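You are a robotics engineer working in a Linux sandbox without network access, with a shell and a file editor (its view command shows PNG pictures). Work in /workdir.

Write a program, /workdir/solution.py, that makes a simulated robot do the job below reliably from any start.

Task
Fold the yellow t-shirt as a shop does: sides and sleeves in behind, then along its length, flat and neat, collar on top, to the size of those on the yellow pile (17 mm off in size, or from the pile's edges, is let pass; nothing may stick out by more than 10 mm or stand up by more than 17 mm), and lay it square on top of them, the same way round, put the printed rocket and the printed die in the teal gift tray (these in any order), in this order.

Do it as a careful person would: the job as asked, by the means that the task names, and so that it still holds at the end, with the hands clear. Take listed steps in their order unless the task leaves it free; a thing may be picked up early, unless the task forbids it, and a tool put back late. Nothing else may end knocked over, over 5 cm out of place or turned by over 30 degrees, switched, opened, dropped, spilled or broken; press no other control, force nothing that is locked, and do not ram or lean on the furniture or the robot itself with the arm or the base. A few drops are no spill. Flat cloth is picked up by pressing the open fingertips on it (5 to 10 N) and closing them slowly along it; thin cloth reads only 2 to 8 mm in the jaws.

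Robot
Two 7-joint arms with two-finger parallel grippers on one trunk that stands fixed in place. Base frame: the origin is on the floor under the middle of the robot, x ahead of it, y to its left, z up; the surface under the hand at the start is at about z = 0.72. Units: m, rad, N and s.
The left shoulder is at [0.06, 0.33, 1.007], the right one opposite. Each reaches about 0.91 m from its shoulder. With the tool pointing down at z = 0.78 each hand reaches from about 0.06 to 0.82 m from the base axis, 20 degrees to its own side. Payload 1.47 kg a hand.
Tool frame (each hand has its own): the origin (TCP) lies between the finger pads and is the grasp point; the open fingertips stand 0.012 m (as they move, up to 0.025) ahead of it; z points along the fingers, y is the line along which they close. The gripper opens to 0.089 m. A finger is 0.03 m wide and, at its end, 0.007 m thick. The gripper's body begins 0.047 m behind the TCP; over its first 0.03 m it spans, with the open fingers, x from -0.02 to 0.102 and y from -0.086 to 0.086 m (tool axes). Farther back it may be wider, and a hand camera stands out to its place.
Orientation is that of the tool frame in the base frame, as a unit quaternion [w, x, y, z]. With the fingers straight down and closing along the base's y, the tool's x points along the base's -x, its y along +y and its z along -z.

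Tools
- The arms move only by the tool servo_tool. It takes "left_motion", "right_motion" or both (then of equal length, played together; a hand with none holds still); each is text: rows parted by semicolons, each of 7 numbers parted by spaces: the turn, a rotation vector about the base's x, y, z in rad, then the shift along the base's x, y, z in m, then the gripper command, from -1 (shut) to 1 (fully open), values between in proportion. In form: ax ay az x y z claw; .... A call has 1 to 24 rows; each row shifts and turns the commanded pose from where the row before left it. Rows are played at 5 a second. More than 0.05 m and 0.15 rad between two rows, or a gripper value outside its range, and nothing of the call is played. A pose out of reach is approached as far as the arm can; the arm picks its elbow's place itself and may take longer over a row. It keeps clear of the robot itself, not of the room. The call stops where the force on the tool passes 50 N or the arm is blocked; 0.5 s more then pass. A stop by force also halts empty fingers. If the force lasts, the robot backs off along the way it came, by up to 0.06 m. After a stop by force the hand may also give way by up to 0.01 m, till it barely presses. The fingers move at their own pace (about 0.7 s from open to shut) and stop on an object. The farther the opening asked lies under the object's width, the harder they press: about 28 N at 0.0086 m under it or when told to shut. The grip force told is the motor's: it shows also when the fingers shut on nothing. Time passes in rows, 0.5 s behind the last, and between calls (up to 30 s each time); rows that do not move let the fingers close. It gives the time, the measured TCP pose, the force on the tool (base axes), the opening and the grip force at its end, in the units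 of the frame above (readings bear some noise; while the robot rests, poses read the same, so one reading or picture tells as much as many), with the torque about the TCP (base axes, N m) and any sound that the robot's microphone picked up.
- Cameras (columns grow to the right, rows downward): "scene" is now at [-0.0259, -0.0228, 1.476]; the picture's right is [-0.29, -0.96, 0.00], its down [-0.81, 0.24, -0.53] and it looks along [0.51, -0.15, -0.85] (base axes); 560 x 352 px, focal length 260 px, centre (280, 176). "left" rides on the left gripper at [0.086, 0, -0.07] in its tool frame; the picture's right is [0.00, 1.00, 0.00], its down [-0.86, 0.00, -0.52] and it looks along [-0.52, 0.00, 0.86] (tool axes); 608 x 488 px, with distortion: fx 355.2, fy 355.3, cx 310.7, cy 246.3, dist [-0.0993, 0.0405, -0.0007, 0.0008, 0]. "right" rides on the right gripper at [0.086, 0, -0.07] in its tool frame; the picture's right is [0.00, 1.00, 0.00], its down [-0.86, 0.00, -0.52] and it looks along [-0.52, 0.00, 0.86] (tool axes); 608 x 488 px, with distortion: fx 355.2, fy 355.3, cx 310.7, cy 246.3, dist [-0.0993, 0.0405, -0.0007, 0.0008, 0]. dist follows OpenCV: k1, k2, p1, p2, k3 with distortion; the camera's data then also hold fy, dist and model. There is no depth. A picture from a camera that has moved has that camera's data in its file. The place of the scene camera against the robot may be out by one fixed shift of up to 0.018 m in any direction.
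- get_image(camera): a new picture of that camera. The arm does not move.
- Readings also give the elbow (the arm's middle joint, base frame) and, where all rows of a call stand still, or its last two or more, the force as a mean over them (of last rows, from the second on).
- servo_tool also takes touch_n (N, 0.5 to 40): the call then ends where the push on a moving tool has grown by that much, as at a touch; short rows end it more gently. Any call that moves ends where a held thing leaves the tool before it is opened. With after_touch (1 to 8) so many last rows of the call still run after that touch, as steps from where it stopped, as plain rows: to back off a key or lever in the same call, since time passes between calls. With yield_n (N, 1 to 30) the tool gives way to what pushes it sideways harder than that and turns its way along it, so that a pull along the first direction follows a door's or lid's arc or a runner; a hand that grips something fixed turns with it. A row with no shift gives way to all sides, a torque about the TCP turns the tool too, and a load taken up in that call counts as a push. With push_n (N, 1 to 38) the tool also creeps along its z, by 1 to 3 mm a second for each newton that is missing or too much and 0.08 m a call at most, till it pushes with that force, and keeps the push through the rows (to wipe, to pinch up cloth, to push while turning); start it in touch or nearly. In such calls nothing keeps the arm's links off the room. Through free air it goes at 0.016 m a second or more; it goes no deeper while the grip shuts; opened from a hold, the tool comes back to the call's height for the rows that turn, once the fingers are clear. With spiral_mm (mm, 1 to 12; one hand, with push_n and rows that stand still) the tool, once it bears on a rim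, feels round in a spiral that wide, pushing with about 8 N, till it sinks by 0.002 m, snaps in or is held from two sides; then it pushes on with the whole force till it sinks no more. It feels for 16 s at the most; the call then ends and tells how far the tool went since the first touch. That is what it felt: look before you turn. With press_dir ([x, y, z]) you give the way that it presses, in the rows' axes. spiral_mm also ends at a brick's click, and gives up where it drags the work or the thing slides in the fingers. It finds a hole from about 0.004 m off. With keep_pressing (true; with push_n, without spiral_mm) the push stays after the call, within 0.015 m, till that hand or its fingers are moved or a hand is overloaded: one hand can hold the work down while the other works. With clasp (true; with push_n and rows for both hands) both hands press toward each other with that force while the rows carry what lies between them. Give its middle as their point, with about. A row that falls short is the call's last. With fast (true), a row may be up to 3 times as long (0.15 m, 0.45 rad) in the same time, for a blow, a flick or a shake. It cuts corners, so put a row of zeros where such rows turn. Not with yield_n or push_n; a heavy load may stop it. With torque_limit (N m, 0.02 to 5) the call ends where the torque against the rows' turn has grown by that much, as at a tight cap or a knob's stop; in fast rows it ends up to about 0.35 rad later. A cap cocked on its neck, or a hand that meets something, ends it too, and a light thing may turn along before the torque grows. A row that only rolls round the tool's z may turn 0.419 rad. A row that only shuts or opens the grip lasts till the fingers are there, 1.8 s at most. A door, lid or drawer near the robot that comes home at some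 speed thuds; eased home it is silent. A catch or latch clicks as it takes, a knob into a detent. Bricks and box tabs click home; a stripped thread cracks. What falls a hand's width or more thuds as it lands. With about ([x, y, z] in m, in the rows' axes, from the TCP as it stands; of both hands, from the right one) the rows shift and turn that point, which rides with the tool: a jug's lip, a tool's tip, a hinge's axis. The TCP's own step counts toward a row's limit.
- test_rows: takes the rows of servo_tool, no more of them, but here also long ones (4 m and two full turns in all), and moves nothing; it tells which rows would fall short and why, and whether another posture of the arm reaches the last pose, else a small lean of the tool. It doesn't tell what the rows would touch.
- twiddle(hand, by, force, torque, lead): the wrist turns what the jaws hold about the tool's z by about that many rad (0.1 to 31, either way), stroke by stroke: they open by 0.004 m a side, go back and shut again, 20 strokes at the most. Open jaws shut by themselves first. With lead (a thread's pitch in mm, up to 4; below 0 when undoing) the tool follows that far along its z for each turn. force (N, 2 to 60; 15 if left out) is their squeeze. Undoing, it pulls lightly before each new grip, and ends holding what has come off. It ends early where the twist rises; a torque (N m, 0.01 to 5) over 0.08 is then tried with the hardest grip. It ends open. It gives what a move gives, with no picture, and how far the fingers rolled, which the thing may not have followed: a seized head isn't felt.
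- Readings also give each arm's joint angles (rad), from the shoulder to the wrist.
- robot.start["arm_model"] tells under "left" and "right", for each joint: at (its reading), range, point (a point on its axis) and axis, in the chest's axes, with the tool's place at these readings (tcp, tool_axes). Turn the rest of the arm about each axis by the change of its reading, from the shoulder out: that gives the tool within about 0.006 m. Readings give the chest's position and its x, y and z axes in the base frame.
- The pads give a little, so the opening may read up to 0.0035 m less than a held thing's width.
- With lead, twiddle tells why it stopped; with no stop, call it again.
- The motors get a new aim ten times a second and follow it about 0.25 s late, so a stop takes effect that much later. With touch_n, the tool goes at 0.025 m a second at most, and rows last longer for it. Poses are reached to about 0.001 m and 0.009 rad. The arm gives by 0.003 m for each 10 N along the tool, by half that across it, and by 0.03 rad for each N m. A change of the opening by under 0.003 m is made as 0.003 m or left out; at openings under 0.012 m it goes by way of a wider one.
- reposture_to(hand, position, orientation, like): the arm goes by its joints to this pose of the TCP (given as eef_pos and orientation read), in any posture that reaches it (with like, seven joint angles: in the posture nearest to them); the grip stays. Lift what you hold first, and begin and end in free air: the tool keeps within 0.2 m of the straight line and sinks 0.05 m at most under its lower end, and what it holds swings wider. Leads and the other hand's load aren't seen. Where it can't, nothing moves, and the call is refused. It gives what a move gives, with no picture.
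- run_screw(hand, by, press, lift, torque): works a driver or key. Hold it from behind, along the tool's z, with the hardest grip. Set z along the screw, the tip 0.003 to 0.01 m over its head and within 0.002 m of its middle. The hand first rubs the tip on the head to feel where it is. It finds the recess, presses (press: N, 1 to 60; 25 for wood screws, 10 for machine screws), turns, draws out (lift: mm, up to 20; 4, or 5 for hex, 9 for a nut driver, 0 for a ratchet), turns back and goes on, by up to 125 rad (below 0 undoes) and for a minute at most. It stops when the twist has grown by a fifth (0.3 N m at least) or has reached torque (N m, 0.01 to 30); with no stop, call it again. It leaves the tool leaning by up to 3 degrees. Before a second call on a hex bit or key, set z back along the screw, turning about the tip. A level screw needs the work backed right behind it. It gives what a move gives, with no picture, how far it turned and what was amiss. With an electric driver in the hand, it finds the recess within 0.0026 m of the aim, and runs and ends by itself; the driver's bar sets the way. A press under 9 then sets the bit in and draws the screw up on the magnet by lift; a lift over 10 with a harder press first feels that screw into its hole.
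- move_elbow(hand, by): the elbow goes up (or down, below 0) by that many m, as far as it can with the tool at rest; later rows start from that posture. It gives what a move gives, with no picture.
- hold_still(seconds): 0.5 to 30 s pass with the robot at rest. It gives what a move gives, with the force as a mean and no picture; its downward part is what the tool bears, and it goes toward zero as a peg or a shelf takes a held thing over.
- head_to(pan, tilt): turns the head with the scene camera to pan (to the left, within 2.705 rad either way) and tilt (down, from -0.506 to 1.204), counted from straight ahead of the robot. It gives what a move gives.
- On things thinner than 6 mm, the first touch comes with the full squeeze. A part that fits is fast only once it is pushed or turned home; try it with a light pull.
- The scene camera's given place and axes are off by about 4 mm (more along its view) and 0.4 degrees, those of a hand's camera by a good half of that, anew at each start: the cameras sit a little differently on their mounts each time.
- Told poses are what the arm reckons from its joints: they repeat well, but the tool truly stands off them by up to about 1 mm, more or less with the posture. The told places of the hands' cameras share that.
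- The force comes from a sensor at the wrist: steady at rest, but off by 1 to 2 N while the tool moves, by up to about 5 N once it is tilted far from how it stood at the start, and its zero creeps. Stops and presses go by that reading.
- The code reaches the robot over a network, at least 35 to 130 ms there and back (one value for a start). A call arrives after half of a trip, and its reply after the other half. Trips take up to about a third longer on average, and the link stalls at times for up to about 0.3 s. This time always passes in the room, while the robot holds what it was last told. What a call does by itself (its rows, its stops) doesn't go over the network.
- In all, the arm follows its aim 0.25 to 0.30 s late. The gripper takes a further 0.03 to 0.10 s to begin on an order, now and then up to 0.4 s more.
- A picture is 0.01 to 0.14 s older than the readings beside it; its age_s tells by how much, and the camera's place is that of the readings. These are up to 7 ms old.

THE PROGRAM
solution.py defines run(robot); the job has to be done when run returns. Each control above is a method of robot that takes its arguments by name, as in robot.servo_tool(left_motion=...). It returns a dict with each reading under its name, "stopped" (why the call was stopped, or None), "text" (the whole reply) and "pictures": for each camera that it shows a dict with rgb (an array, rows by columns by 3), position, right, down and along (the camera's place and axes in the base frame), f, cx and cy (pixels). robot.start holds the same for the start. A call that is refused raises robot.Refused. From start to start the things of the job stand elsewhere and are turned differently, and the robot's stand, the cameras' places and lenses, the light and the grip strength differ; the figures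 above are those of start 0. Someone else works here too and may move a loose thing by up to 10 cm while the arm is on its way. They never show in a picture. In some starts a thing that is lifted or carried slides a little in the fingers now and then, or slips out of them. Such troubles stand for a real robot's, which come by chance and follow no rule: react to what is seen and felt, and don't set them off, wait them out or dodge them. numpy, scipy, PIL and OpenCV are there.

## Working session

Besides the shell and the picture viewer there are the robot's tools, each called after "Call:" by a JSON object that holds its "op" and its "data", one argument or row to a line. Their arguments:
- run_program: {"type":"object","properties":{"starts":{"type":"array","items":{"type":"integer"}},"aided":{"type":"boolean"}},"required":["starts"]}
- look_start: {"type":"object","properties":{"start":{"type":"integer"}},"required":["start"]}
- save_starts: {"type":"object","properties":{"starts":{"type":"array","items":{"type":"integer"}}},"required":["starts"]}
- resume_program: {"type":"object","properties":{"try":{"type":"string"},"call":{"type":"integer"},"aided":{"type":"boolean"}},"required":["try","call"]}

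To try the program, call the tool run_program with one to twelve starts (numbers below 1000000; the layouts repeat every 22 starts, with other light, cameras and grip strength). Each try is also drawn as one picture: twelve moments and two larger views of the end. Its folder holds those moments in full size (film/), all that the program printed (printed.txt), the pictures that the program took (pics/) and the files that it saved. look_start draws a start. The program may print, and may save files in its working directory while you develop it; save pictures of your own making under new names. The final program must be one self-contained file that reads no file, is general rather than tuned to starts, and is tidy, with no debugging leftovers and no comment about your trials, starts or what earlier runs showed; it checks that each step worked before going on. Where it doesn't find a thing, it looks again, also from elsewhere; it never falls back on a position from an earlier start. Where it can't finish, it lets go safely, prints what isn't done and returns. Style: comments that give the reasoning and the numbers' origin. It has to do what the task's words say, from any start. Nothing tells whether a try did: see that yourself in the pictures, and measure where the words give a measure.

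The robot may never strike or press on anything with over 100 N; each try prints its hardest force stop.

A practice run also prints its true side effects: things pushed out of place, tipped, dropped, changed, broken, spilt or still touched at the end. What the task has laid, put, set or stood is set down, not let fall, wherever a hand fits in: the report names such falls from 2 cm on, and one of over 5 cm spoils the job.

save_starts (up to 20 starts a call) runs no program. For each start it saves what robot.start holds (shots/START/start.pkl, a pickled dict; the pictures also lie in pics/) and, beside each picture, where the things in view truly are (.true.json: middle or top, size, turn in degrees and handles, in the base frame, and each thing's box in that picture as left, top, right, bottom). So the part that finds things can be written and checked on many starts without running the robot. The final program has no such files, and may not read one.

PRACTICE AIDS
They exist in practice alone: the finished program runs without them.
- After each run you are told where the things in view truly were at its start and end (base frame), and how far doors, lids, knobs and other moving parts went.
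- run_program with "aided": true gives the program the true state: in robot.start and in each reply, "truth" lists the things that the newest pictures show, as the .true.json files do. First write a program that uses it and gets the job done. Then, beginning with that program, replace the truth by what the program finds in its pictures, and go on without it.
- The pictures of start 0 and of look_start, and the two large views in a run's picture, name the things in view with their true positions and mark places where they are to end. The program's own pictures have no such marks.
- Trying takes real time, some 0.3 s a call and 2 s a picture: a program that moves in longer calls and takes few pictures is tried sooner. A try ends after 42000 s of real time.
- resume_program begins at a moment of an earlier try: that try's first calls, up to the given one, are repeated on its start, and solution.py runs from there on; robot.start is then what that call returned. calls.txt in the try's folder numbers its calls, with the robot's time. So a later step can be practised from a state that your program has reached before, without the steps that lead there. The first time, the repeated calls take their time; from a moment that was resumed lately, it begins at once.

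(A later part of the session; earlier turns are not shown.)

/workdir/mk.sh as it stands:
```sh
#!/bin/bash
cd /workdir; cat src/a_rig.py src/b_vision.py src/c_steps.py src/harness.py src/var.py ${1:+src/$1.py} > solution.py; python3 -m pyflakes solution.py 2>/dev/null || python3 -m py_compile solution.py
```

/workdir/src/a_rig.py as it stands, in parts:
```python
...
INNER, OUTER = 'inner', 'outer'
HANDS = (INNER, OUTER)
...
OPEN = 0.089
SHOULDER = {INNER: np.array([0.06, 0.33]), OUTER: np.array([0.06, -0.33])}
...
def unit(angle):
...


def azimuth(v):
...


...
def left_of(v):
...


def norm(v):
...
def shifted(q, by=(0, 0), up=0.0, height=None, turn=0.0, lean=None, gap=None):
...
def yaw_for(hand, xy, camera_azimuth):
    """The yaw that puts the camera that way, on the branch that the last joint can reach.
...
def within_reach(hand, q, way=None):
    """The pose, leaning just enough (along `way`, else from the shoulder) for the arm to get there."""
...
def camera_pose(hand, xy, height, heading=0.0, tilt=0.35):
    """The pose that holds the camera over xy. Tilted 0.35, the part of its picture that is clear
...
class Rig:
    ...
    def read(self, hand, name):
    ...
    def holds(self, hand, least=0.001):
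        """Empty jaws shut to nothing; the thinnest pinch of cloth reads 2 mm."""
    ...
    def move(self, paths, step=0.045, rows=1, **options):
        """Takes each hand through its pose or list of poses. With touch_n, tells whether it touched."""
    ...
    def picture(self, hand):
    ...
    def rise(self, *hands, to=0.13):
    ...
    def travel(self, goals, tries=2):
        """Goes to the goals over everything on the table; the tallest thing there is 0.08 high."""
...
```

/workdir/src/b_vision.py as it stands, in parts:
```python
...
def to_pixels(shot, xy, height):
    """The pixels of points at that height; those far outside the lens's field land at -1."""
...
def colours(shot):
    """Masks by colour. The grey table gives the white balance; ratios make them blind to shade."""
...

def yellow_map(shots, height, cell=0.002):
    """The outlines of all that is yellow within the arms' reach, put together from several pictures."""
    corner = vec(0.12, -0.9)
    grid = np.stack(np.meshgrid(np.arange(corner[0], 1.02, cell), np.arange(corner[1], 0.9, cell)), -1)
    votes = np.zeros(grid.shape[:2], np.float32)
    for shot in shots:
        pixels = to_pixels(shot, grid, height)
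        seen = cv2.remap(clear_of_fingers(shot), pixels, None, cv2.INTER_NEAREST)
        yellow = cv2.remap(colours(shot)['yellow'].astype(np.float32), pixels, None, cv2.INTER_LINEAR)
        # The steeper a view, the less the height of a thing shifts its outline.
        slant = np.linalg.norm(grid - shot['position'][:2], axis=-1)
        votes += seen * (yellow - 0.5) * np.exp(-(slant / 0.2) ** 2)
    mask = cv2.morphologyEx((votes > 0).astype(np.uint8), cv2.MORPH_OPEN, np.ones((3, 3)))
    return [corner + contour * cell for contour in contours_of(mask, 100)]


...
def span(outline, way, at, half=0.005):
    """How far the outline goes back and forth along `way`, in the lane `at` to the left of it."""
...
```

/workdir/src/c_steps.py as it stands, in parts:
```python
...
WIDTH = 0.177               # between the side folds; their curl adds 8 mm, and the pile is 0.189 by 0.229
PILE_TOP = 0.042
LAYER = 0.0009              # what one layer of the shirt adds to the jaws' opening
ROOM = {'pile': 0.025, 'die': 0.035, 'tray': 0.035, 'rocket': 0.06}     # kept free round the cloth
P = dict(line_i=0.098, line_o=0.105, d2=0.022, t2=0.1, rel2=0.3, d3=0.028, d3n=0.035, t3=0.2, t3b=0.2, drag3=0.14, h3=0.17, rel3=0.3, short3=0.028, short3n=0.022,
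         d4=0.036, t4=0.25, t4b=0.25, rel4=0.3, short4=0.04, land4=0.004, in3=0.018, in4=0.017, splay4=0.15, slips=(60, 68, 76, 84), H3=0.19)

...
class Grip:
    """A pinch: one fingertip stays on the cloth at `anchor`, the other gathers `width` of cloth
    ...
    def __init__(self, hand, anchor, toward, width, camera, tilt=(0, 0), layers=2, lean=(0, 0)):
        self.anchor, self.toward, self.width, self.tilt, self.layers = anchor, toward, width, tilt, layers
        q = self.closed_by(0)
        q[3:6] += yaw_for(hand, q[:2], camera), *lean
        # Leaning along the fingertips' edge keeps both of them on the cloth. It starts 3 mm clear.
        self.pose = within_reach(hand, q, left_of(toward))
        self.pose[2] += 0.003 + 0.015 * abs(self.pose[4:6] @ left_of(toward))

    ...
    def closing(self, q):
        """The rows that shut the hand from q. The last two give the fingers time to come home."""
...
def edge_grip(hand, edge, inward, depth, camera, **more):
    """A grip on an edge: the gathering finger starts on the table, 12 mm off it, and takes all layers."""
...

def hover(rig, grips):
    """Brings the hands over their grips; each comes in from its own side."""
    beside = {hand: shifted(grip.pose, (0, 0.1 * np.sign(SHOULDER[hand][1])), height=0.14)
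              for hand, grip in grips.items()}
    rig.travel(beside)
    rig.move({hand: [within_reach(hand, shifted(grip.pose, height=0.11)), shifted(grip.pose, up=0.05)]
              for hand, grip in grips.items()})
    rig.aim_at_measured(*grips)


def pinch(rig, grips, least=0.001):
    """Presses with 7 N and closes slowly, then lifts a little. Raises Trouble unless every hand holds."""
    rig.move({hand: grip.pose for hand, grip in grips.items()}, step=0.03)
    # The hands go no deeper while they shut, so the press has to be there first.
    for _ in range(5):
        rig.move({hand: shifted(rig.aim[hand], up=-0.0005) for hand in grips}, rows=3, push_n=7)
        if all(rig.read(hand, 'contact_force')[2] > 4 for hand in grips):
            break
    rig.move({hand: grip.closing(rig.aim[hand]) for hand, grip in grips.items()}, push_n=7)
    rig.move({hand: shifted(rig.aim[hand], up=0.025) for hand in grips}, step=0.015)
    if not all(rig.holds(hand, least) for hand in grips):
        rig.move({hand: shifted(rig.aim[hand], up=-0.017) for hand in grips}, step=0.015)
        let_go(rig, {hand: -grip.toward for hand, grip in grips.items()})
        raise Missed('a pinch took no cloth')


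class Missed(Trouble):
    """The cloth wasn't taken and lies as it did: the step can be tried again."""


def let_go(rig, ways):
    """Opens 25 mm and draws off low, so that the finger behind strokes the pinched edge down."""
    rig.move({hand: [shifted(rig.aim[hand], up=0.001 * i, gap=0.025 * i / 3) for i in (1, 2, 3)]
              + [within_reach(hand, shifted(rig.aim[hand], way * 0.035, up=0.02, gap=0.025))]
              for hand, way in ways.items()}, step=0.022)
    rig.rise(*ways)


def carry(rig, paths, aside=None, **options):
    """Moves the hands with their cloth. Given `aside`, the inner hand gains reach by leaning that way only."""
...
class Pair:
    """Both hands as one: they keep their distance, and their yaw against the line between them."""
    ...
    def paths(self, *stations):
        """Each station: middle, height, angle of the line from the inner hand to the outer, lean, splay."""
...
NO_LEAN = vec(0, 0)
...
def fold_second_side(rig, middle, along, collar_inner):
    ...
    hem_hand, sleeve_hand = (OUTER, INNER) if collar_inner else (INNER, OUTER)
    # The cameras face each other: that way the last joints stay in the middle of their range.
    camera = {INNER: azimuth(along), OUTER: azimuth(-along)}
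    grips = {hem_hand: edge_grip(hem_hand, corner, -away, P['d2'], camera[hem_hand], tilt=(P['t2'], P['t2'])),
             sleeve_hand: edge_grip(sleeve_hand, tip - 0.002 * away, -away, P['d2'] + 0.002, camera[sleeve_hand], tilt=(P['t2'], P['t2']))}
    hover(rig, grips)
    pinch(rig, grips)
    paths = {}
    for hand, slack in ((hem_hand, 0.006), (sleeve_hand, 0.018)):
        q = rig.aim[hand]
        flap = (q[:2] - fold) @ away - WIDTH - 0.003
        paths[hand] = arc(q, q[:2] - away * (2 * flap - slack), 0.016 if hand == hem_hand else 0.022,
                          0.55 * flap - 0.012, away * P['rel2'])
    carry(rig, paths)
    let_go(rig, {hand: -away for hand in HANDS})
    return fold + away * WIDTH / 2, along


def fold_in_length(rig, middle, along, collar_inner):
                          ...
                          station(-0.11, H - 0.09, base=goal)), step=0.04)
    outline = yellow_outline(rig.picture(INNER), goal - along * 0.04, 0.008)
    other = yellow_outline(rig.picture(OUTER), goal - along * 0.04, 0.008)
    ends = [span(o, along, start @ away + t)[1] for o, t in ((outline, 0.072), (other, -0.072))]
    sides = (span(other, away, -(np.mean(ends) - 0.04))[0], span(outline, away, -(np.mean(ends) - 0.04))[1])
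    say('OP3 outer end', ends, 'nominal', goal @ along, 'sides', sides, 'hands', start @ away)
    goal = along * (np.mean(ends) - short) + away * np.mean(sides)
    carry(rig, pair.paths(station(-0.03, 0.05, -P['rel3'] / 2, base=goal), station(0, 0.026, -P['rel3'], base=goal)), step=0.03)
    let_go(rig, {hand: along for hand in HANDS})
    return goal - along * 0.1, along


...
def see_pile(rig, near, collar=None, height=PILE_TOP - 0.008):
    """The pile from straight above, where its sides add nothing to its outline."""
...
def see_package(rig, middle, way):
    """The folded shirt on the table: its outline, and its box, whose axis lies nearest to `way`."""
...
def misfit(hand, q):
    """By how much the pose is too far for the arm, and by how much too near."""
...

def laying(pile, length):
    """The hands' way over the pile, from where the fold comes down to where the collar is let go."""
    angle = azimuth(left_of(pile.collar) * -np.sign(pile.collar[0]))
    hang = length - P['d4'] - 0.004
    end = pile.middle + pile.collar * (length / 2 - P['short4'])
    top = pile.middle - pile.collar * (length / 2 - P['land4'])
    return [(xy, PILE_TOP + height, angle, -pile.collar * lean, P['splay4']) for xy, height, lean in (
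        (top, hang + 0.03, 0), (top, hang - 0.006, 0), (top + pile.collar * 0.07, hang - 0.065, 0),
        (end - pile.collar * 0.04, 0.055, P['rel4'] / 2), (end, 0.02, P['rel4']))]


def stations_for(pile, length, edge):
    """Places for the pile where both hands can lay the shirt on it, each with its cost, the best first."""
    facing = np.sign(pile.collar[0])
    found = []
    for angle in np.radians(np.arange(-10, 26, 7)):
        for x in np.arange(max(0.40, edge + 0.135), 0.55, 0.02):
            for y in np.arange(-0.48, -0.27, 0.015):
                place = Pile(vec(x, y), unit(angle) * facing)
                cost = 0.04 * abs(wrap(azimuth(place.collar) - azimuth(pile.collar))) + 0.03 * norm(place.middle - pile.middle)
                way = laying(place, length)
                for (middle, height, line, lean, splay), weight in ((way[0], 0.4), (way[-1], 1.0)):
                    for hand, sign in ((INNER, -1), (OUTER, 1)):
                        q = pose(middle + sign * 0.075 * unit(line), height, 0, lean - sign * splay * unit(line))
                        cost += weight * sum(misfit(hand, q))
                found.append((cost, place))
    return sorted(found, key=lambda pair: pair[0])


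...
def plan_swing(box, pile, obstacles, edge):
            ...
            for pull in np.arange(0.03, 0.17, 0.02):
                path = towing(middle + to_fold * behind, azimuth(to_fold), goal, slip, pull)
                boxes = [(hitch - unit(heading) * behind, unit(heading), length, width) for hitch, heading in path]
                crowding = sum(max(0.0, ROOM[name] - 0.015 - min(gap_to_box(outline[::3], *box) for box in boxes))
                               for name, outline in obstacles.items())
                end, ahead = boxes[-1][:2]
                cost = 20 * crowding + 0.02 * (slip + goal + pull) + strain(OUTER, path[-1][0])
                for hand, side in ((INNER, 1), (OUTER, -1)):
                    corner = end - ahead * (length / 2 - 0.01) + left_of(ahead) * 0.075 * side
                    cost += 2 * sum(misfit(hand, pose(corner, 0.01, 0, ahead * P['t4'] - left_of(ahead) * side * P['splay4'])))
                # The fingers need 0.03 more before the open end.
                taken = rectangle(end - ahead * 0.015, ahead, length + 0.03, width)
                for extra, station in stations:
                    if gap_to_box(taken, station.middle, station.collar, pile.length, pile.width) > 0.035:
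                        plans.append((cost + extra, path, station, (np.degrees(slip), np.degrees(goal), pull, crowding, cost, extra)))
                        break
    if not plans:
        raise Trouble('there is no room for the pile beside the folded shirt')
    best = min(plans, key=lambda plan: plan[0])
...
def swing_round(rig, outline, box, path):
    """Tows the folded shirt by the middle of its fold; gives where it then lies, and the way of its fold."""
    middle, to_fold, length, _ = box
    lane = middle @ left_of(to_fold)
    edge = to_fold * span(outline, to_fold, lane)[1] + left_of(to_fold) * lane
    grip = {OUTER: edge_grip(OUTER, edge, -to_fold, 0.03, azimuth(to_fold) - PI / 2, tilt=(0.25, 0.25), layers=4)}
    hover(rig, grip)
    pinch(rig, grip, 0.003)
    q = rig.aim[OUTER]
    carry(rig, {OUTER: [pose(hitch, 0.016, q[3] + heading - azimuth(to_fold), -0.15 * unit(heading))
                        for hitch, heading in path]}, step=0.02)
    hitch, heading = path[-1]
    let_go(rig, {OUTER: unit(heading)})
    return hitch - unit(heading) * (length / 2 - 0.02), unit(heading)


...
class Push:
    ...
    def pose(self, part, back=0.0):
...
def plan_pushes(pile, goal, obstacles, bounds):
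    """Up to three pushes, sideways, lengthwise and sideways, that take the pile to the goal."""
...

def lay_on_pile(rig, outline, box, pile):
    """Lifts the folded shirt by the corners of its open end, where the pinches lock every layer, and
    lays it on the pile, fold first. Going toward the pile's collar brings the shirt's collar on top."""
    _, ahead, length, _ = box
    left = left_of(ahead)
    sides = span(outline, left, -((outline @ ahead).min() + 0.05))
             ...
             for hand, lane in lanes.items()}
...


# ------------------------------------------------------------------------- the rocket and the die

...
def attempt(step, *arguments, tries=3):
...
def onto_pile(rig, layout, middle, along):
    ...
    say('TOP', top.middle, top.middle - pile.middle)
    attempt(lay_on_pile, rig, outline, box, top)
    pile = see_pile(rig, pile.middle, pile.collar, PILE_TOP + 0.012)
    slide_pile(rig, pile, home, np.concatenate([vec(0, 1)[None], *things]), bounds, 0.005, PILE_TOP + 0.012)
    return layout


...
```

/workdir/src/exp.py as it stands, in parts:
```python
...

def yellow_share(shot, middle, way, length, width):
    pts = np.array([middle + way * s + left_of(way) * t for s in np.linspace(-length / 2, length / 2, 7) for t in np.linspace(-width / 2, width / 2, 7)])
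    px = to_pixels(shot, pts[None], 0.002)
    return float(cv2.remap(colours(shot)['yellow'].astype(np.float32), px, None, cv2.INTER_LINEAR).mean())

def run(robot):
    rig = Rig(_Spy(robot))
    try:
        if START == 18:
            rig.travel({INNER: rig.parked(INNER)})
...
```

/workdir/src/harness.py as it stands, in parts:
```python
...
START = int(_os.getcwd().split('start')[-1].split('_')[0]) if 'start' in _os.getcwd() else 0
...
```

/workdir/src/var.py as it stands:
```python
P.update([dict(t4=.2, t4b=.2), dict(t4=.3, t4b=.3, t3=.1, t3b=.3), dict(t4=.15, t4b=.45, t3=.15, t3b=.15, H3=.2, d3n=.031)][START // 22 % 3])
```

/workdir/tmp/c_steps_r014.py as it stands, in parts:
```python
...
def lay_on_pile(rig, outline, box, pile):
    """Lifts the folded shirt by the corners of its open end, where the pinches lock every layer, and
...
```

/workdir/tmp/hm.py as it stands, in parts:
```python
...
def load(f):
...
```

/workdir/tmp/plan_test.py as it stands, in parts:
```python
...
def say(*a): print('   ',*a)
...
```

View /workdir/tmp/a.png

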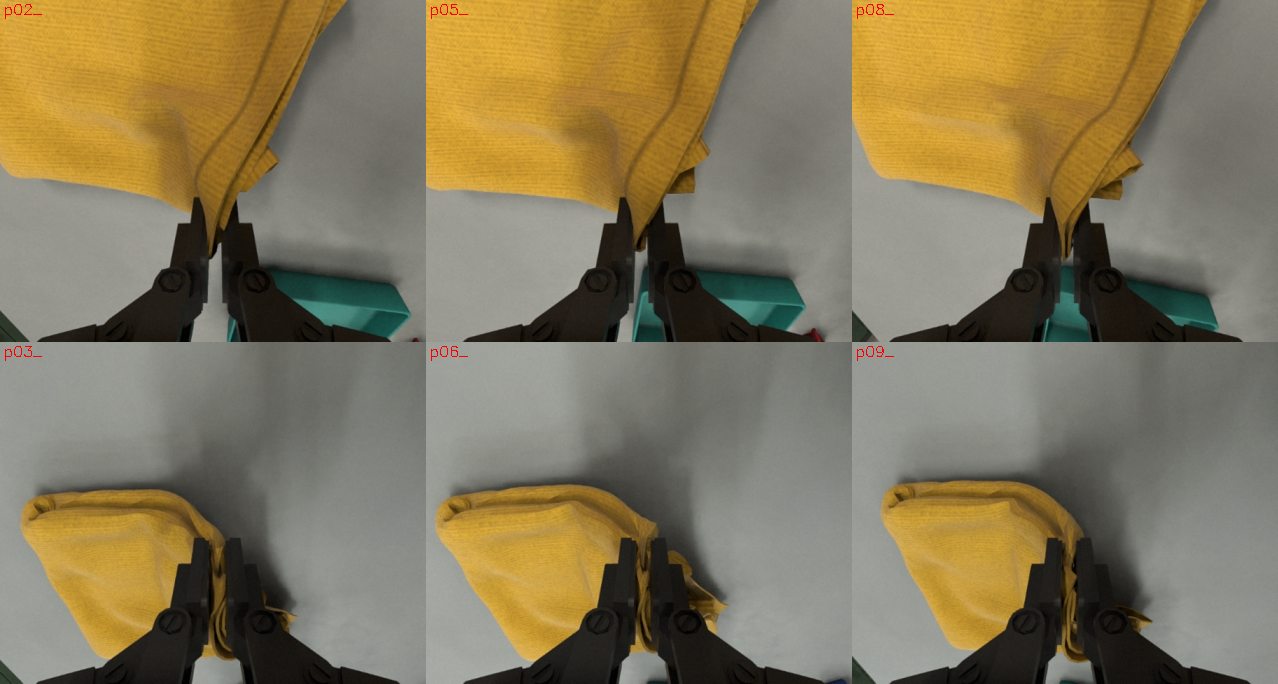

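```bash
cd /workdir && python3 - <<'E'
import json,glob
def show(f):
    d=json.load(open(f)); t=[t for t in d['truth'] if t['name']=='yellow t-shirt']
    if t: t=t[0]; print(f[5:22].ljust(18),f.split('/')[-1][:4],'neck',t['neck'],'hem',t['own_corners'][:2],'top',t['top_z'])
for f in sorted(glob.glob('runs/016_start22/p*.json')): show(f)
for s in (18,14,51,22,33,63,26,39,47,9):
    fs=sorted(glob.glob(f'runs/014_start{s}/p*lay_on_pile.json'))
    show(fs[-3]); show(fs[-1])
E
grep -B3 -A3 "was moved" runs/01[134]_start*/log.txt | cut -c1-220 | grep -E "MISSED|THINGS"
```

```text
016_start22/p01_s  p01_ neck [0.553, -0.135, 0.722] hem [[0.558, -0.11, 0.725], [0.558, -0.169, 0.725]] top 0.757
016_start22/p02_.  p02_ neck [0.581, -0.12, 0.757] hem [[0.587, -0.098, 0.786], [0.566, -0.153, 0.744]] top 0.808
016_start22/p03_.  p03_ neck [0.573, -0.151, 0.758] hem [[0.564, -0.13, 0.746], [0.588, -0.18, 0.788]] top 0.811
016_start22/p04_s  p04_ neck [0.544, -0.134, 0.722] hem [[0.545, -0.114, 0.724], [0.545, -0.168, 0.725]] top 0.757
016_start22/p05_.  p05_ neck [0.557, -0.126, 0.751] hem [[0.566, -0.099, 0.782], [0.545, -0.155, 0.738]] top 0.804
016_start22/p06_.  p06_ neck [0.556, -0.156, 0.748] hem [[0.544, -0.133, 0.74], [0.574, -0.18, 0.782]] top 0.809
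016_start22/p07_s  p07_ neck [0.531, -0.141, 0.722] hem [[0.53, -0.117, 0.725], [0.534, -0.169, 0.726]] top 0.757
016_start22/p08_.  p08_ neck [0.544, -0.129, 0.755] hem [[0.552, -0.102, 0.787], [0.535, -0.155, 0.743]] top 0.809
016_start22/p09_.  p09_ neck [0.551, -0.153, 0.766] hem [[0.535, -0.132, 0.753], [0.562, -0.177, 0.787]] top 0.81
016_start22/p10_s  p10_ neck [0.519, -0.147, 0.722] hem [[0.517, -0.12, 0.725], [0.519, -0.168, 0.734]] top 0.757
014_start18/p20_s  p20_ neck [0.564, -0.1, 0.81] hem [[0.554, -0.064, 0.819], [0.582, -0.12, 0.808]] top 0.824
014_start18/p22_s  p22_ neck [0.263, -0.404, 0.991] hem [[0.255, -0.367, 1.001], [0.279, -0.423, 0.989]] top 1.003
014_start14/p20_s  p20_ neck [0.571, -0.083, 0.808] hem [[0.577, -0.047, 0.813], [0.572, -0.111, 0.811]] top 0.832
014_start14/p22_s  p22_ neck [0.26, -0.37, 0.987] hem [[0.253, -0.337, 0.993], [0.27, -0.396, 0.992]] top 1.005
014_start51/p17_s  p17_ neck [0.601, -0.181, 0.81] hem [[0.601, -0.155, 0.81], [0.625, -0.212, 0.807]] top 0.819
014_start51/p19_s  p19_ neck [0.314, -0.513, 0.999] hem [[0.303, -0.487, 1.005], [0.345, -0.534, 0.993]] top 1.012
014_start22/p15_s  p15_ neck [0.578, -0.164, 0.763] hem [[0.597, -0.099, 0.814], [0.595, -0.185, 0.805]] top 0.834
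014_start22/p17_s  p17_ neck [0.303, -0.509, 0.916] hem [[0.255, -0.39, 0.984], [0.283, -0.469, 0.975]] top 1.002
014_start33/p15_s  p15_ neck [0.589, -0.14, 0.807] hem [[0.587, -0.097, 0.813], [0.6, -0.173, 0.822]] top 0.83
014_start33/p17_s  p17_ neck [0.256, -0.482, 0.899] hem [[0.241, -0.341, 0.984], [0.283, -0.418, 0.989]] top 0.996
014_start63/p15_s  p15_ neck [0.518, -0.093, 0.773] hem [[0.549, -0.025, 0.814], [0.535, -0.096, 0.779]] top 0.823
014_start63/p17_s  p17_ neck [0.373, -0.504, 0.918] hem [[0.303, -0.374, 0.989], [0.277, -0.431, 0.796]] top 0.997
014_start26/p16_s  p16_ neck [0.617, 0.221, 0.82] hem [[0.626, 0.184, 0.816], [0.628, 0.238, 0.819]] top 0.843
014_start26/p18_s  p18_ neck [0.506, 0.333, 0.99] hem [[0.492, 0.3, 0.983], [0.52, 0.346, 0.984]] top 1.012
014_start39/p17_s  p17_ neck [0.612, 0.207, 0.826] hem [[0.61, 0.17, 0.819], [0.627, 0.238, 0.824]] top 0.851
014_start39/p19_s  p19_ neck [0.48, 0.331, 0.982] hem [[0.477, 0.295, 0.976], [0.497, 0.363, 0.982]] top 1.008
014_start47/p16_s  p16_ neck [0.559, 0.062, 0.816] hem [[0.556, 0.034, 0.818], [0.56, 0.085, 0.821]] top 0.832
014_start47/p18_s  p18_ neck [0.541, 0.305, 0.976] hem [[0.532, 0.277, 0.983], [0.55, 0.324, 0.983]] top 0.994
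014_start9/p17_sh  p17_ neck [0.61, 0.233, 0.828] hem [[0.619, 0.196, 0.819], [0.627, 0.279, 0.824]] top 0.851
014_start9/p19_sh  p19_ neck [0.479, 0.386, 0.995] hem [[0.472, 0.356, 0.991], [0.511, 0.432, 0.992]] top 1.022
runs/011_start17/log.txt:MISSED the rocket was moved
runs/011_start18/log.txt:MISSED the rocket was moved
```

```bash
cd /workdir && grep -E "THINGS|MISSED" runs/011_start1[78]/log.txt | cut -c1-200; python3 - <<'E'
import json,glob,numpy as np
for d in sorted(glob.glob('runs/01[1234]_start*')):
    last={}
    for f in sorted(glob.glob(d+'/p*.json')):
        for t in json.load(open(f))['truth'] or []:
            if t['name'] in('printed rocket','printed die','teal gift tray') and 'centre' in t:
                c=np.array(t['centre'])
                if t['name'] in last and np.linalg.norm(c-last[t['name']])>0.004 and abs(c[2]-{'printed rocket':.755,'printed die':.738}.get(t['name'],0))>.0015: print(d,f.split('/')[-1][:40],t['name'],last[t['name']],c)
                last[t['name']]=c
E
cat tmp/plan_test.py | head -60
```

```text
runs/011_start17/log.txt:THINGS {'rocket': array([0.668, 0.052]), 'die': array([ 0.715, -0.015]), 'tray': array([0.447, 0.04 ])}
runs/011_start17/log.txt:MISSED the rocket was moved
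runs/011_start17/log.txt:THINGS {'rocket': array([0.587, 0.041]), 'die': array([ 0.715, -0.016]), 'tray': array([0.448, 0.04 ])}
runs/011_start17/log.txt:THINGS {'rocket': array([0.416, 0.034]), 'die': array([ 0.715, -0.015]), 'tray': array([0.448, 0.04 ])}
runs/011_start17/log.txt:THINGS {'rocket': array([0.416, 0.033]), 'die': array([0.478, 0.047]), 'tray': array([0.448, 0.04 ])}
runs/011_start18/log.txt:THINGS {'rocket': array([0.273, 0.194]), 'die': array([0.342, 0.051]), 'tray': array([0.457, 0.155])}
runs/011_start18/log.txt:MISSED the rocket was moved
runs/011_start18/log.txt:THINGS {'rocket': array([0.354, 0.221]), 'die': array([0.343, 0.051]), 'tray': array([0.457, 0.155])}
runs/011_start18/log.txt:THINGS {'rocket': array([0.489, 0.148]), 'die': array([0.343, 0.051]), 'tray': array([0.457, 0.155])}
runs/011_start18/log.txt:THINGS {'rocket': array([0.488, 0.148]), 'die': array([0.427, 0.163]), 'tray': array([0.457, 0.154])}
runs/011_start17 p24_fill_tray-put_in_tray.json printed rocket [ 0.67  -0.054  0.751] [ 0.589 -0.044  0.751]
runs/011_start18 p23_fill_tray-put_in_tray.json printed rocket [0.262 0.197 0.751] [0.319 0.215 0.751]
runs/011_start18 p24_fill_tray-find.json printed rocket [0.319 0.215 0.751] [0.344 0.223 0.751]
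runs/013_start19 p34_fill_tray-find.json printed rocket [0.404 0.224 0.751] [0.401 0.233 0.751]
runs/013_start22 p34_fill_tray-find.json printed rocket [0.399 0.188 0.751] [0.419 0.176 0.751]
"""offline: plan op1 place, swing, station, pushes for stored survey pictures; draws a map"""
import sys,glob,json,cv2,numpy as np,time,pickle,os
exec(''.join(open('/workdir/src/'+f).read() for f in ('a_rig.py','b_vision.py','c_steps.py')))
np.set_printoptions(precision=3,suppress=True,linewidth=170)
def say(*a): print('   ',*a)
def load(f):
    j=json.load(open(f)); m=vec(1,j['mirror'],1); s={a:(np.array(v) if a in('position','right','down','along') else v) for a,v in j.items()}
    s['rgb']=cv2.imread(f[:-5]+'.png')[:,:,::-1]; return s
seen={}
for d in sorted(glob.glob('/workdir/runs/0[01][0-9]_*')):
    if len(glob.glob(d+'/p0[1-4]*.json'))==4 and int(d.split('/')[-1][:3])>=9: seen[int(d.split('start')[-1])%22]=d
tiles=[]
for lay,d in sorted(seen.items()):
    if len(sys.argv)>1 and str(lay) not in sys.argv[1].split(','): continue
    shots=[load(f) for f in sorted(glob.glob(d+'/p0[1-4]*.json'))]
    L=Layout.__new__(Layout); L.take_from(shots); m=1
    if L.pile.mean(0)[1]>0:
        m=-1
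        for s in shots: s.update({n:s[n]*(1,-1,1) for n in ('position','right','down','along')})
        L.take_from(shots)
    shirt=L.shirt; t0=time.time()
    line = shirt.middle + P['line']; near, far = span(shirt.outline, shirt.axis, line); across = line - shirt.outline @ shirt.inward
    shape = np.stack([shirt.outline @ shirt.axis - (near + far) / 2, np.where(across > 0, across, -0.07)], 1)
    middle, along, crowding = plan_place(shape, L.obstacles(), L.edge, not shirt.collar_far)
    t=[t for s in shots for t in s['truth'] or [] if 'folded' in t['name']]
    if t:
        t=max(t,key=lambda t:t['centre'][2]); c=unit(np.radians(t['yaw']+90))*(1,m); home=Pile(vec(*t['centre'][:2])*(1,m),c*np.sign(c[0])*(1 if shirt.collar_far else -1),0.218,0.179)
    else:
        b=box_of(L.pile,unit(0 if shirt.collar_far else PI)); home=Pile(b[0],b[1],0.218,0.179)
    print(lay,'F' if shirt.collar_far else 'N','place',middle,round(np.degrees(azimuth(along))),'crowd',round(crowding,3),'home',home.middle,round(np.degrees(azimuth(home.collar))))
    box=(middle - along * 0.105 + left_of(along) * 0.09,-along,0.222,0.186)
    path,station=plan_swing(box,home,L.obstacles(),L.edge)
    hitch,h=path[-1]; pk=rectangle(hitch-unit(h)*0.091,unit(h),0.222,0.186)
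    things=[o for n,o in L.obstacles().items() if n!='pile']; bounds=vec(L.edge+0.07,min(home.middle[1],-0.6)-0.01)
    st=Pile(station.middle,station.collar,0.218,0.179)
    p1=plan_pushes(home,st,np.concatenate([pk,*things]),bounds); p2=plan_pushes(st,home,np.concatenate(things),bounds)
    print('    leans',[[round(float(q[4:6]@unit(p.heading)),2) for q in (p.pose(0,0.022),p.pose(1))] for p in p1+p2],[int(p.camera_behind) for p in p1+p2],'t',round(time.time()-t0,1))
    im=np.full((260,400,3),255,np.uint8)
    def px(p): p=np.atleast_2d(p); return np.stack([(0.3-p[:,1])/0.003,(0.95-p[:,0])/0.003],1).astype(np.int32)
    def poly(p,c): cv2.polylines(im,[px(p)],True,c,1)
    for o in things: poly(o,(0,0,255))
    poly(rectangle(*box),(200,200,200))
    for hh,a in path[:-1:2]: poly(rectangle(hh-unit(a)*0.091,unit(a),0.222,0.186),(230,230,200))
    poly(pk,(0,160,255)); poly(rectangle(home.middle,home.collar,.218,.179),(0,0,0)); poly(rectangle(st.middle,st.collar,.218,.179),(0,150,0))
    for ps,c in ((p1,(255,0,0)),(p2,(255,0,255))):
        for p in ps: cv2.arrowedLine(im,tuple(px(p.pose(0,0.022)[:2])[0].tolist()),tuple(px(p.pose(1)[:2])[0].tolist()),c,1)
    poly(np.array([[L.edge,0.3],[L.edge,-0.9]]),(100,100,100)); cv2.putText(im,str(lay),(3,15),0,0.5,(0,0,0)); tiles.append(im)
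while len(tiles)%4: tiles.append(np.zeros_like(tiles[0]))
cv2.imwrite('/workdir/tmp/a.png',np.vstack([np.hstack(tiles[i:i+4]) for i in range(0,len(tiles),4)]))
```

```bash
cd /workdir && python3 - <<'E'
import re
p='src/c_steps.py'; s=open(p).read()
def rep(a,b,n=1):
    global s
    assert s.count(a)==n,(a,s.count(a)); s=s.replace(a,b)
rep('''d3n=0.035, t3=0.2, t3b=0.2,''','''slack2=0.010, shift2=0.006, d3n=0.045, t3=0.15, t3b=0.2,''')
rep('''d4=0.036, t4=0.25, t4b=0.25, rel4=0.3, short4=0.04, land4=0.004,''','''d4=0.036, t4=0.1, t4b=0.1, rel4=0.3, short4=0.04, sweep4=0.015,''')
rep('''PILE_TOP = 0.042
''','''PILE_TOP, PILE_LENGTH = 0.042, 0.229
''')
rep('''        self.anchor, self.toward, self.width, self.tilt, self.layers = anchor, toward, width, tilt, layers
''','''        self.anchor, self.toward, self.width, self.tilt, self.layers = anchor, toward, width, tilt, layers
        self.wider = lambda: Grip(hand, anchor, toward, width + 0.008, camera, tilt, layers, lean)
''')
a=s.index('def pinch('); b=s.index('class Missed')
s=s[:a]+'''def pinch(rig, grips, layers=1):
    """Presses with 7 N, closes slowly and lifts a little. A hand whose opening tells of fewer layers
    than asked lays them back and tries again, up to three times; the last time any cloth will do."""
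    for least in (layers * LAYER, layers * LAYER, LAYER):
        rig.move({hand: grip.pose for hand, grip in grips.items()}, step=0.03)
        # The hands go no deeper while they shut, so the press has to be there first.
        for _ in range(5):
            rig.move({hand: shifted(rig.aim[hand], up=-0.0005) for hand in grips}, rows=3, push_n=7)
            if all(rig.read(hand, 'contact_force')[2] > 4 for hand in grips):
                break
        rig.move({hand: grip.closing(rig.aim[hand]) for hand, grip in grips.items()}, push_n=7)
        rig.move({hand: shifted(rig.aim[hand], up=0.025) for hand in grips}, step=0.015)
        grips = {hand: grip.wider() for hand, grip in grips.items() if not rig.holds(hand, least)}
        if not grips:
            return
        rig.move({hand: shifted(rig.aim[hand], -0.008 * grip.toward, up=-0.012) for hand, grip in grips.items()}, step=0.015)
        let_go(rig, {hand: -grip.toward for hand, grip in grips.items()}, rise=False)
        rig.move({hand: shifted(grip.pose, up=0.05) for hand, grip in grips.items()}, rows=2)
    lay_back(rig)
    raise Missed('a pinch took no cloth')


def lay_back(rig):
    """Lets go of whatever cloth is held just over the table."""
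    holding = [hand for hand in HANDS if rig.aim[hand][6] < LAYER]
    if holding:
        rig.move({hand: shifted(rig.aim[hand], height=0.015) for hand in holding}, step=0.02)
        rig.move({hand: shifted(rig.aim[hand], gap=0.025) for hand in holding}, rows=3)
    rig.rise(*HANDS)


'''+s[b:]
rep('''def let_go(rig, ways):
    """Opens 25 mm and draws off low, so that the finger behind strokes the pinched edge down."""
    rig.move({hand: [shifted(rig.aim[hand], up=0.001 * i, gap=0.025 * i / 3) for i in (1, 2, 3)]
              + [within_reach(hand, shifted(rig.aim[hand], way * 0.035, up=0.02, gap=0.025))]
              for hand, way in ways.items()}, step=0.022)
    rig.rise(*ways)
''','''def let_go(rig, ways, stroke=0.035, rise=True):
    """Opens 25 mm and draws off low, so that the finger behind strokes the pinched edge down."""
    rig.move({hand: [shifted(rig.aim[hand], up=0.001 * i, gap=0.025 * i / 3) for i in (1, 2, 3)]
              + [within_reach(hand, shifted(rig.aim[hand], way * stroke, up=0.02, gap=0.025))]
              for hand, way in ways.items()}, step=0.022)
    if rise:
        rig.rise(*ways)
''')
rep('''    for hand, slack in ((hem_hand, 0.006), (sleeve_hand, 0.018)):
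''','''    for hand, slack, aside in ((hem_hand, 0.006, 0.0), (sleeve_hand, P['slack2'], P['shift2'])):
''')
rep('''q[:2] - away * (2 * flap - slack), 0.016''','''q[:2] - away * (2 * flap - slack) - to_hem * aside, 0.016''')
rep('''    hover(rig, grips)
    pinch(rig, grips)
    pair = Pair(rig)
    start, angle''','''    hover(rig, grips)
    pinch(rig, grips, 4.5 if collar_inner else 3)
    pair = Pair(rig)
    start, angle''')
rep('''    let_go(rig, {hand: along for hand in HANDS})
    return goal''','''    let_go(rig, {hand: along for hand in HANDS}, depth + 0.007)
    return goal''')
a=s.index('def laying('); b=s.index('def stations_for')
s=s[:a]+'''def laying(pile, length):
    """The hands' way over the pile. The fold hangs down behind the pile's edge, which sweeps it back as
    the hands go on: set straight down, it would tuck under. The last 2 cm draw the shirt straight."""
    angle = azimuth(left_of(pile.collar) * -np.sign(pile.collar[0]))
    hang = length - P['d4'] - 0.004
    edge, end = -PILE_LENGTH / 2, length / 2 - P['short4']
    return [(pile.middle + pile.collar * ahead, PILE_TOP + height, angle, -pile.collar * lean, P['splay4'])
            for ahead, height, lean in ((edge - 0.02, hang + 0.03, 0.15), (edge - 0.02, hang - P['sweep4'], 0.15),
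                                        (edge + 0.035, hang - P['sweep4'] - 0.01, 0.15), (edge + 0.09, hang - 0.075, 0.15),
                                        (end - 0.04, 0.05, 0.2), (end, 0.02, P['rel4']))]


'''+s[b:]
rep('''np.arange(max(0.40, edge + 0.135), 0.55, 0.02)''','''np.arange(max(0.41, edge + 0.135), 0.55, 0.02)''')
rep('''                    corner = end - ahead * (length / 2 - 0.01) + left_of(ahead) * 0.075 * side
                    cost += 2 * sum(misfit(hand, pose(corner, 0.01, 0, ahead * P['t4'] - left_of(ahead) * side * P['splay4'])))
''','''                    corner = end - ahead * (length / 2 - 0.035) + left_of(ahead) * 0.075 * side
                    cost += 2 * sum(misfit(hand, pose(corner, 0.01, 0, ahead * P['t4'])))
''')
rep("pinch(rig, grip, 0.003)","pinch(rig, grip, 3.5)")
a=s.index('def lay_on_pile('); b=s.index('# ------------------------------------------------------------------------- the rocket')
s=s[:a]+'''def take_open_end(rig, outline, box):
    """Lifts the folded shirt a little by the corners of its open end, where the pinches lock every layer."""
    ahead = box[1]
    left = left_of(ahead)
    sides = span(outline, left, -((outline @ ahead).min() + 0.05))
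    lanes = {INNER: sides[1] - P['in4'], OUTER: sides[0] + P['in4']}
    edges = {hand: ahead * span(outline, ahead, lane)[0] + left * lane for hand, lane in lanes.items()}
    # A fingertip that isn't flat on the table rides over the lowest layers. Side by side the hands can't
    # both stand upright, so they pinch in turn, and the first leans out of the second's way.
    for hand in HANDS:
        # Both cameras face outward: facing inward, the inner one would end under its forearm.
        grip = {hand: edge_grip(hand, edges[hand], ahead, P['d4'], azimuth(-left), tilt=(P['t4'], P['t4b']), layers=7)}
        hover(rig, grip)
        pinch(rig, grip, 5.5)
        if hand == INNER:
            rig.move({INNER: shifted(rig.aim[INNER], up=-0.005, lean=ahead * P['t4'] - left * 0.38)})
    pair = Pair(rig)
    pair.half += 0.002
    carry(rig, pair.paths((pair.middle + ahead * 0.025, 0.08, pair.angle, ahead * 0.2, P['splay4'])), step=0.03)
    behind = [yellow_share(rig.picture(hand), edges[hand] + ahead * 0.012, ahead, 0.016, 0.02) for hand in HANDS]
    say('BEHIND', behind, [rig.read(hand, 'opening') for hand in HANDS])
    if max(behind) > 0.5:
        carry(rig, pair.paths((pair.middle - ahead * 0.012, 0.02, pair.angle, -ahead * 0.3, P['splay4'])), step=0.02)
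        let_go(rig, {hand: -ahead for hand in HANDS})
        raise Missed('a layer of the folded shirt stayed on the table')
    return pair


def lay_on_pile(rig, box, pile):
    """Lays the folded shirt on the pile, fold first. Going toward the pile's collar brings its collar on top."""
    outline, box = see_package(rig, *box[:2])
    _, ahead, length, _ = box
    pair = take_open_end(rig, outline, box)
    way = laying(pile, length)
    top, clear, angle, _, splay = way[0]
    lifted = pair.middle + ahead * 0.11
    carry(rig, pair.paths((lifted, clear - 0.04, pair.angle, NO_LEAN, splay),
                          (lifted + 0.2 * (top - lifted), clear, pair.angle, NO_LEAN, splay), way[0]), step=0.03, aside=unit(angle))
    rig.picture(OUTER)
    carry(rig, pair.paths(*way[1:3]), step=0.025, aside=unit(angle))
    rig.picture(OUTER)
    carry(rig, pair.paths(*way[3:]), step=0.025, aside=unit(angle))
    let_go(rig, {hand: pile.collar for hand in HANDS})


def stereo(rig, middle):
    a = azimuth(middle - SHOULDER[OUTER])
    for d in (0.045, -0.045):
        rig.travel({OUTER: camera_pose(OUTER, middle + left_of(unit(a)) * d, 0.33, a, 0.45)})
        rig.picture(OUTER)


def press_test(rig, pile):
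    def over(xy):
        return within_reach(OUTER, pose(xy, PILE_TOP + 0.04, yaw_for(OUTER, xy, azimuth(pile.collar * np.sign(pile.collar[0]))), gap=OPEN), pile.collar)

    for t in (-0.022, 0.022):
        q = over(pile.middle - pile.collar * 0.085 + left_of(pile.collar) * t)
        if t < 0:
            rig.travel({OUTER: q})
        rig.move({OUTER: q})
        rig.move({OUTER: shifted(q, up=-0.05)}, step=0.01, touch_n=8)
        rig.move({OUTER: q})
    rig.rise(OUTER, to=0.2)
    rig.picture(OUTER)
    if START % 2:
        q = over(pile.middle - pile.collar * 0.04)
        rig.move({OUTER: q})
        rig.move({OUTER: shifted(q, up=-0.05)}, step=0.01, touch_n=1.5)
        rig.move({OUTER: shifted(rig.aim[OUTER], pile.collar * 0.012)}, step=0.005)
        rig.rise(OUTER, to=0.2)
        rig.picture(OUTER)


'''+s[b:]
rep('''    attempt(lay_on_pile, rig, outline, box, top)
    pile = see_pile(rig, pile.middle, pile.collar, PILE_TOP + 0.012)
''','''    attempt(lay_on_pile, rig, box, top)
    pile = see_pile(rig, pile.middle, pile.collar, PILE_TOP + 0.012)
    stereo(rig, pile.middle)
    press_test(rig, top)
    pile = see_pile(rig, pile.middle, pile.collar, PILE_TOP + 0.012)
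''')
open(p,'w').write(s)
p='src/b_vision.py'; s=open(p).read()
rep('''def yellow_map(''','''def yellow_share(shot, middle, way, length, width):
    """How much of this patch of the table shows yellow."""
    steps = np.linspace(-0.5, 0.5, 7)
    points = middle + steps[:, None, None] * way * length + steps[None, :, None] * left_of(way) * width
    yellow = colours(shot)['yellow'].astype(np.float32)
    return float(cv2.remap(yellow, to_pixels(shot, points, 0.002), None, cv2.INTER_LINEAR).mean())


def yellow_map(''')
open(p,'w').write(s)
open('src/var.py','w').write("P.update([dict(), dict(slack2=.014, shift2=0., t4=.08, t4b=.12), dict(shift2=.012, d3n=.04, sweep4=.022)][START // 22 % 3])\n")
p='tmp/plan_test.py'; s=open(p).read()
s=s.replace("P['line']","0.1").replace("p1=plan_pushes(home,st,np.concatenate([pk,*things]),bounds); p2=plan_pushes(st,home,np.concatenate(things),bounds)","p1=plan_pushes(home,st,np.concatenate([pk,*things]),bounds)[1]; p2=plan_pushes(st,home,np.concatenate(things),bounds)[1]\n    e=hitch-unit(h)*(0.202-0.035)+left_of(unit(h))*.075; g=edge_grip(INNER,e-unit(h)*.035,unit(h),.036,0,tilt=(.1,.1)); print('    INNER pinch lean',round(float(g.pose[4:6]@left_of(unit(h))),2),'lay leans',[round(norm(within_reach(INNER,pose(m-0.075*unit(a),hh,0,l+sp*unit(a)),unit(a))[4:6]-l),2) for m,hh,a,l,sp in laying(st,.225)])")
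open(p,'w').write(s)
E
./mk.sh && python3 tmp/plan_test.py 2>&1 | grep -E "^[0-9]|INNER|SWING|Error|line" | cut -c1-170
```

```text
  File "/workdir/tmp/plan_test.py", line 17, in <module>
AttributeError: 'Layout' object has no attribute 'pile'
```

```bash
cd /workdir && sed -i "s/and int(d.split('\/')\[-1\]\[:3\])>=9:/and int(d.split('\/')[-1][:3])>=9 and int(d.split('\/')[-1][:3]) not in (15,16):/" tmp/plan_test.py && python3 tmp/plan_test.py 2>&1 | grep -E "^[0-9]|INNER|SWING|Error|line" | cut -c1-170
```

```text
0 F place [ 0.36  -0.228] -85 crowd 0.0 home [ 0.5   -0.616] 1
    SWING [84.    12.     0.11   0.     0.036  0.02 ] hitch [ 0.736 -0.117] STATION [ 0.41 -0.36] 18.0
    INNER pinch lean -0.0 lay leans [0.15, 0.15, 0.15, 0.15, 0.15, 0.15]
1 F place [ 0.36  -0.236] -85 crowd 0.0 home [ 0.52  -0.597] -3
    SWING [84.    24.     0.11   0.016  0.37   0.022] hitch [ 0.714 -0.071] STATION [ 0.41 -0.36] 18.0
    INNER pinch lean -0.0 lay leans [0.15, 0.15, 0.15, 0.15, 0.15, 0.15]
2 N place [ 0.33  -0.212] -75 crowd 0.0 home [ 0.712 -0.476] 152
    SWING [60.     0.     0.03   0.     0.022  0.041] hitch [ 0.706 -0.04 ] STATION [ 0.47  -0.285] -169.0
    INNER pinch lean 0.0 lay leans [0.21, 0.15, 0.15, 0.15, 0.15, 0.15]
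3 N place [ 0.345 -0.204] -80 crowd 0.0 home [ 0.728 -0.579] -175
    SWING [68.     0.     0.03   0.     0.024  0.022] hitch [ 0.697 -0.082] STATION [ 0.43 -0.33] -162.0
    INNER pinch lean 0.0 lay leans [0.17, 0.15, 0.15, 0.15, 0.15, 0.15]
4 N place [ 0.33  -0.308] -75 crowd 0.0 home [ 0.598 -0.702] 169
    SWING [84.    12.     0.17   0.     0.044  0.036] hitch [ 0.757 -0.167] STATION [ 0.41  -0.345] -162.0
    INNER pinch lean -0.0 lay leans [0.17, 0.15, 0.15, 0.15, 0.15, 0.15]
5 F place [ 0.405 -0.172] -90 crowd 0.0 home [ 0.427 -0.585] -9
    SWING [84.    12.     0.05   0.     0.035  0.026] hitch [ 0.725 -0.083] STATION [ 0.41 -0.36] 18.0
    INNER pinch lean -0.0 lay leans [0.15, 0.15, 0.15, 0.15, 0.15, 0.15]
6 N place [ 0.345 -0.204] -80 crowd 0.0 home [ 0.543 -0.627] -179
    SWING [76.     0.     0.03   0.     0.027  0.026] hitch [ 0.671 -0.113] STATION [ 0.41 -0.36] -162.0
    INNER pinch lean 0.0 lay leans [0.21, 0.17, 0.15, 0.15, 0.15, 0.15]
7 F place [ 0.36  -0.276] -85 crowd 0.0 home [ 0.646 -0.651] -21
    SWING [84.     0.     0.15   0.006  0.184  0.102] hitch [ 0.786 -0.223] STATION [ 0.439 -0.42 ] 25.000000000000004
    INNER pinch lean 0.0 lay leans [0.37, 0.33, 0.31, 0.27, 0.27, 0.31]
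8 F place [ 0.375 -0.196] -85 crowd 0.0 home [ 0.526 -0.617] -24
    SWING [84.     0.     0.09   0.009  0.202  0.045] hitch [ 0.741 -0.143] STATION [ 0.41  -0.375] 25.000000000000004
    INNER pinch lean 0.0 lay leans [0.19, 0.15, 0.15, 0.15, 0.15, 0.15]
9 N place [ 0.33  -0.324] -75 crowd 0.0 home [ 0.672 -0.682] -167
    SWING [76.    12.     0.15   0.     0.042  0.02 ] hitch [ 0.756 -0.157] STATION [ 0.41  -0.345] -162.0
    INNER pinch lean -0.0 lay leans [0.17, 0.15, 0.15, 0.15, 0.15, 0.15]
10 N place [ 0.345 -0.212] -75 crowd 0.0 home [ 0.465 -0.718] 163
    SWING [76.    12.     0.03   0.     0.031  0.041] hitch [ 0.653 -0.07 ] STATION [ 0.41 -0.36] -162.0
    INNER pinch lean -0.0 lay leans [0.21, 0.17, 0.15, 0.15, 0.15, 0.15]
11 F place [ 0.36  -0.244] -80 crowd 0.0 home [ 0.629 -0.6  ] -28
    SWING [84.     0.     0.13   0.013  0.308  0.047] hitch [ 0.762 -0.182] STATION [ 0.41 -0.36] 25.000000000000004
    INNER pinch lean 0.0 lay leans [0.15, 0.15, 0.15, 0.15, 0.15, 0.15]
12 F place [ 0.375 -0.236] -85 crowd 0.0 home [ 0.468 -0.628] -11
    SWING [60.    12.     0.03   0.     0.046  0.04 ] hitch [ 0.736 -0.056] STATION [ 0.455 -0.36 ] 25.000000000000004
    INNER pinch lean -0.0 lay leans [0.19, 0.15, 0.15, 0.15, 0.15, 0.17]
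13 F place [ 0.375 -0.204] -85 crowd 0.0 home [ 0.511 -0.586] -6
    SWING [68.     0.     0.03   0.     0.027  0.024] hitch [ 0.731 -0.096] STATION [ 0.41 -0.36] 18.0
    INNER pinch lean 0.0 lay leans [0.15, 0.15, 0.15, 0.15, 0.15, 0.15]
14 F place [ 0.405 -0.172] -90 crowd 0.0 home [ 0.573 -0.587] -6
    SWING [76.     0.     0.03   0.     0.033  0.025] hitch [ 0.738 -0.104] STATION [ 0.41 -0.36] 18.0
    INNER pinch lean 0.0 lay leans [0.15, 0.15, 0.15, 0.15, 0.15, 0.15]
15 F place [ 0.39  -0.188] -85 crowd 0.0 home [ 0.537 -0.609] 25
    SWING [76.     0.     0.03   0.     0.027  0.009] hitch [ 0.72  -0.108] STATION [ 0.41 -0.36] 25.000000000000004
    INNER pinch lean 0.0 lay leans [0.15, 0.15, 0.15, 0.15, 0.15, 0.15]
16 N place [ 0.345 -0.204] -80 crowd 0.0 home [ 0.632 -0.563] -159
    SWING [68.     0.     0.03   0.     0.024  0.012] hitch [ 0.697 -0.082] STATION [ 0.43  -0.345] -155.0
    INNER pinch lean 0.0 lay leans [0.17, 0.15, 0.15, 0.15, 0.15, 0.15]
17 N place [ 0.33  -0.324] -75 crowd 0.0 home [ 0.563 -0.687] 177
    SWING [84.    12.     0.17   0.     0.04   0.035] hitch [ 0.757 -0.183] STATION [ 0.41  -0.375] -155.0
    INNER pinch lean -0.0 lay leans [0.21, 0.15, 0.15, 0.15, 0.15, 0.15]
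18 F place [ 0.405 -0.204] -75 crowd 0.0 home [ 0.475 -0.547] 2
    SWING [84.     0.     0.07   0.     0.033  0.022] hitch [ 0.743 -0.133] STATION [ 0.41 -0.36] 25.000000000000004
    INNER pinch lean 0.0 lay leans [0.15, 0.15, 0.15, 0.15, 0.15, 0.15]
19 F place [ 0.375 -0.18 ] -85 crowd 0.0 home [ 0.638 -0.671] 5
    SWING [76.     0.     0.03   0.     0.027  0.027] hitch [ 0.705 -0.1  ] STATION [ 0.447 -0.36 ] 25.000000000000004
    INNER pinch lean 0.0 lay leans [0.19, 0.15, 0.15, 0.15, 0.15, 0.15]
20 N place [ 0.345 -0.204] -80 crowd 0.0 home [ 0.648 -0.592] 171
    SWING [68.     0.     0.03   0.     0.024  0.03 ] hitch [ 0.697 -0.082] STATION [ 0.43 -0.33] -162.0
    INNER pinch lean 0.0 lay leans [0.17, 0.15, 0.15, 0.15, 0.15, 0.15]
21 F place [ 0.345 -0.252] -80 crowd 0.0 home [ 0.489 -0.616] 6
    SWING [76.     0.     0.11   0.     0.032  0.024] hitch [ 0.751 -0.161] STATION [ 0.41  -0.375] 25.000000000000004
    INNER pinch lean 0.0 lay leans [0.19, 0.15, 0.15, 0.15, 0.15, 0.15]
```

```bash
cd /workdir && python3 - <<'E'
p='src/c_steps.py'; s=open(p).read()
def rep(a,b,n=1):
    global s
    assert s.count(a)==n,(a,s.count(a)); s=s.replace(a,b)
rep('''def hover(rig, grips):
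    """Brings the hands over their grips; each comes in from its own side."""
    beside = {hand: shifted(grip.pose, (0, 0.1 * np.sign(SHOULDER[hand][1])), height=0.14)
              for hand, grip in grips.items()}
    rig.travel(beside)
    rig.move(''','''def come_beside(rig, grips):
    rig.travel({hand: shifted(grip.pose, (0, 0.1 * np.sign(SHOULDER[hand][1])), height=0.14)
                for hand, grip in grips.items()})


def hover(rig, grips):
    """Brings the hands over their grips; each comes in from its own side."""
    come_beside(rig, grips)
    rig.move(''')
rep('''    for hand in HANDS:
        # Both cameras face outward: facing inward, the inner one would end under its forearm.
        grip = {hand: edge_grip(hand, edges[hand], ahead, P['d4'], azimuth(-left), tilt=(P['t4'], P['t4b']), layers=7)}
        hover(rig, grip)
        pinch(rig, grip, 5.5)
''','''    # Both cameras face outward: facing inward, the inner one would end under its forearm.
    grips = {hand: edge_grip(hand, edges[hand], ahead, P['d4'], azimuth(-left), tilt=(P['t4'], P['t4b']), layers=7) for hand in HANDS}
    come_beside(rig, grips)
    for hand, grip in grips.items():
        hover(rig, {hand: grip})
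        pinch(rig, {hand: grip}, 5.5)
''')
open(p,'w').write(s)
E
./mk.sh && python3 -c "
for s in (1,27,56,12,37,2,28,54,20,38,47,4): print(s,s%22,s//22%3,end=' | ')"
```

```text
1 1 0 | 27 5 1 | 56 12 2 | 12 12 0 | 37 15 1 | 2 2 0 | 28 6 1 | 54 10 2 | 20 20 0 | 38 16 1 | 47 3 2 | 4 4 0 | 
```

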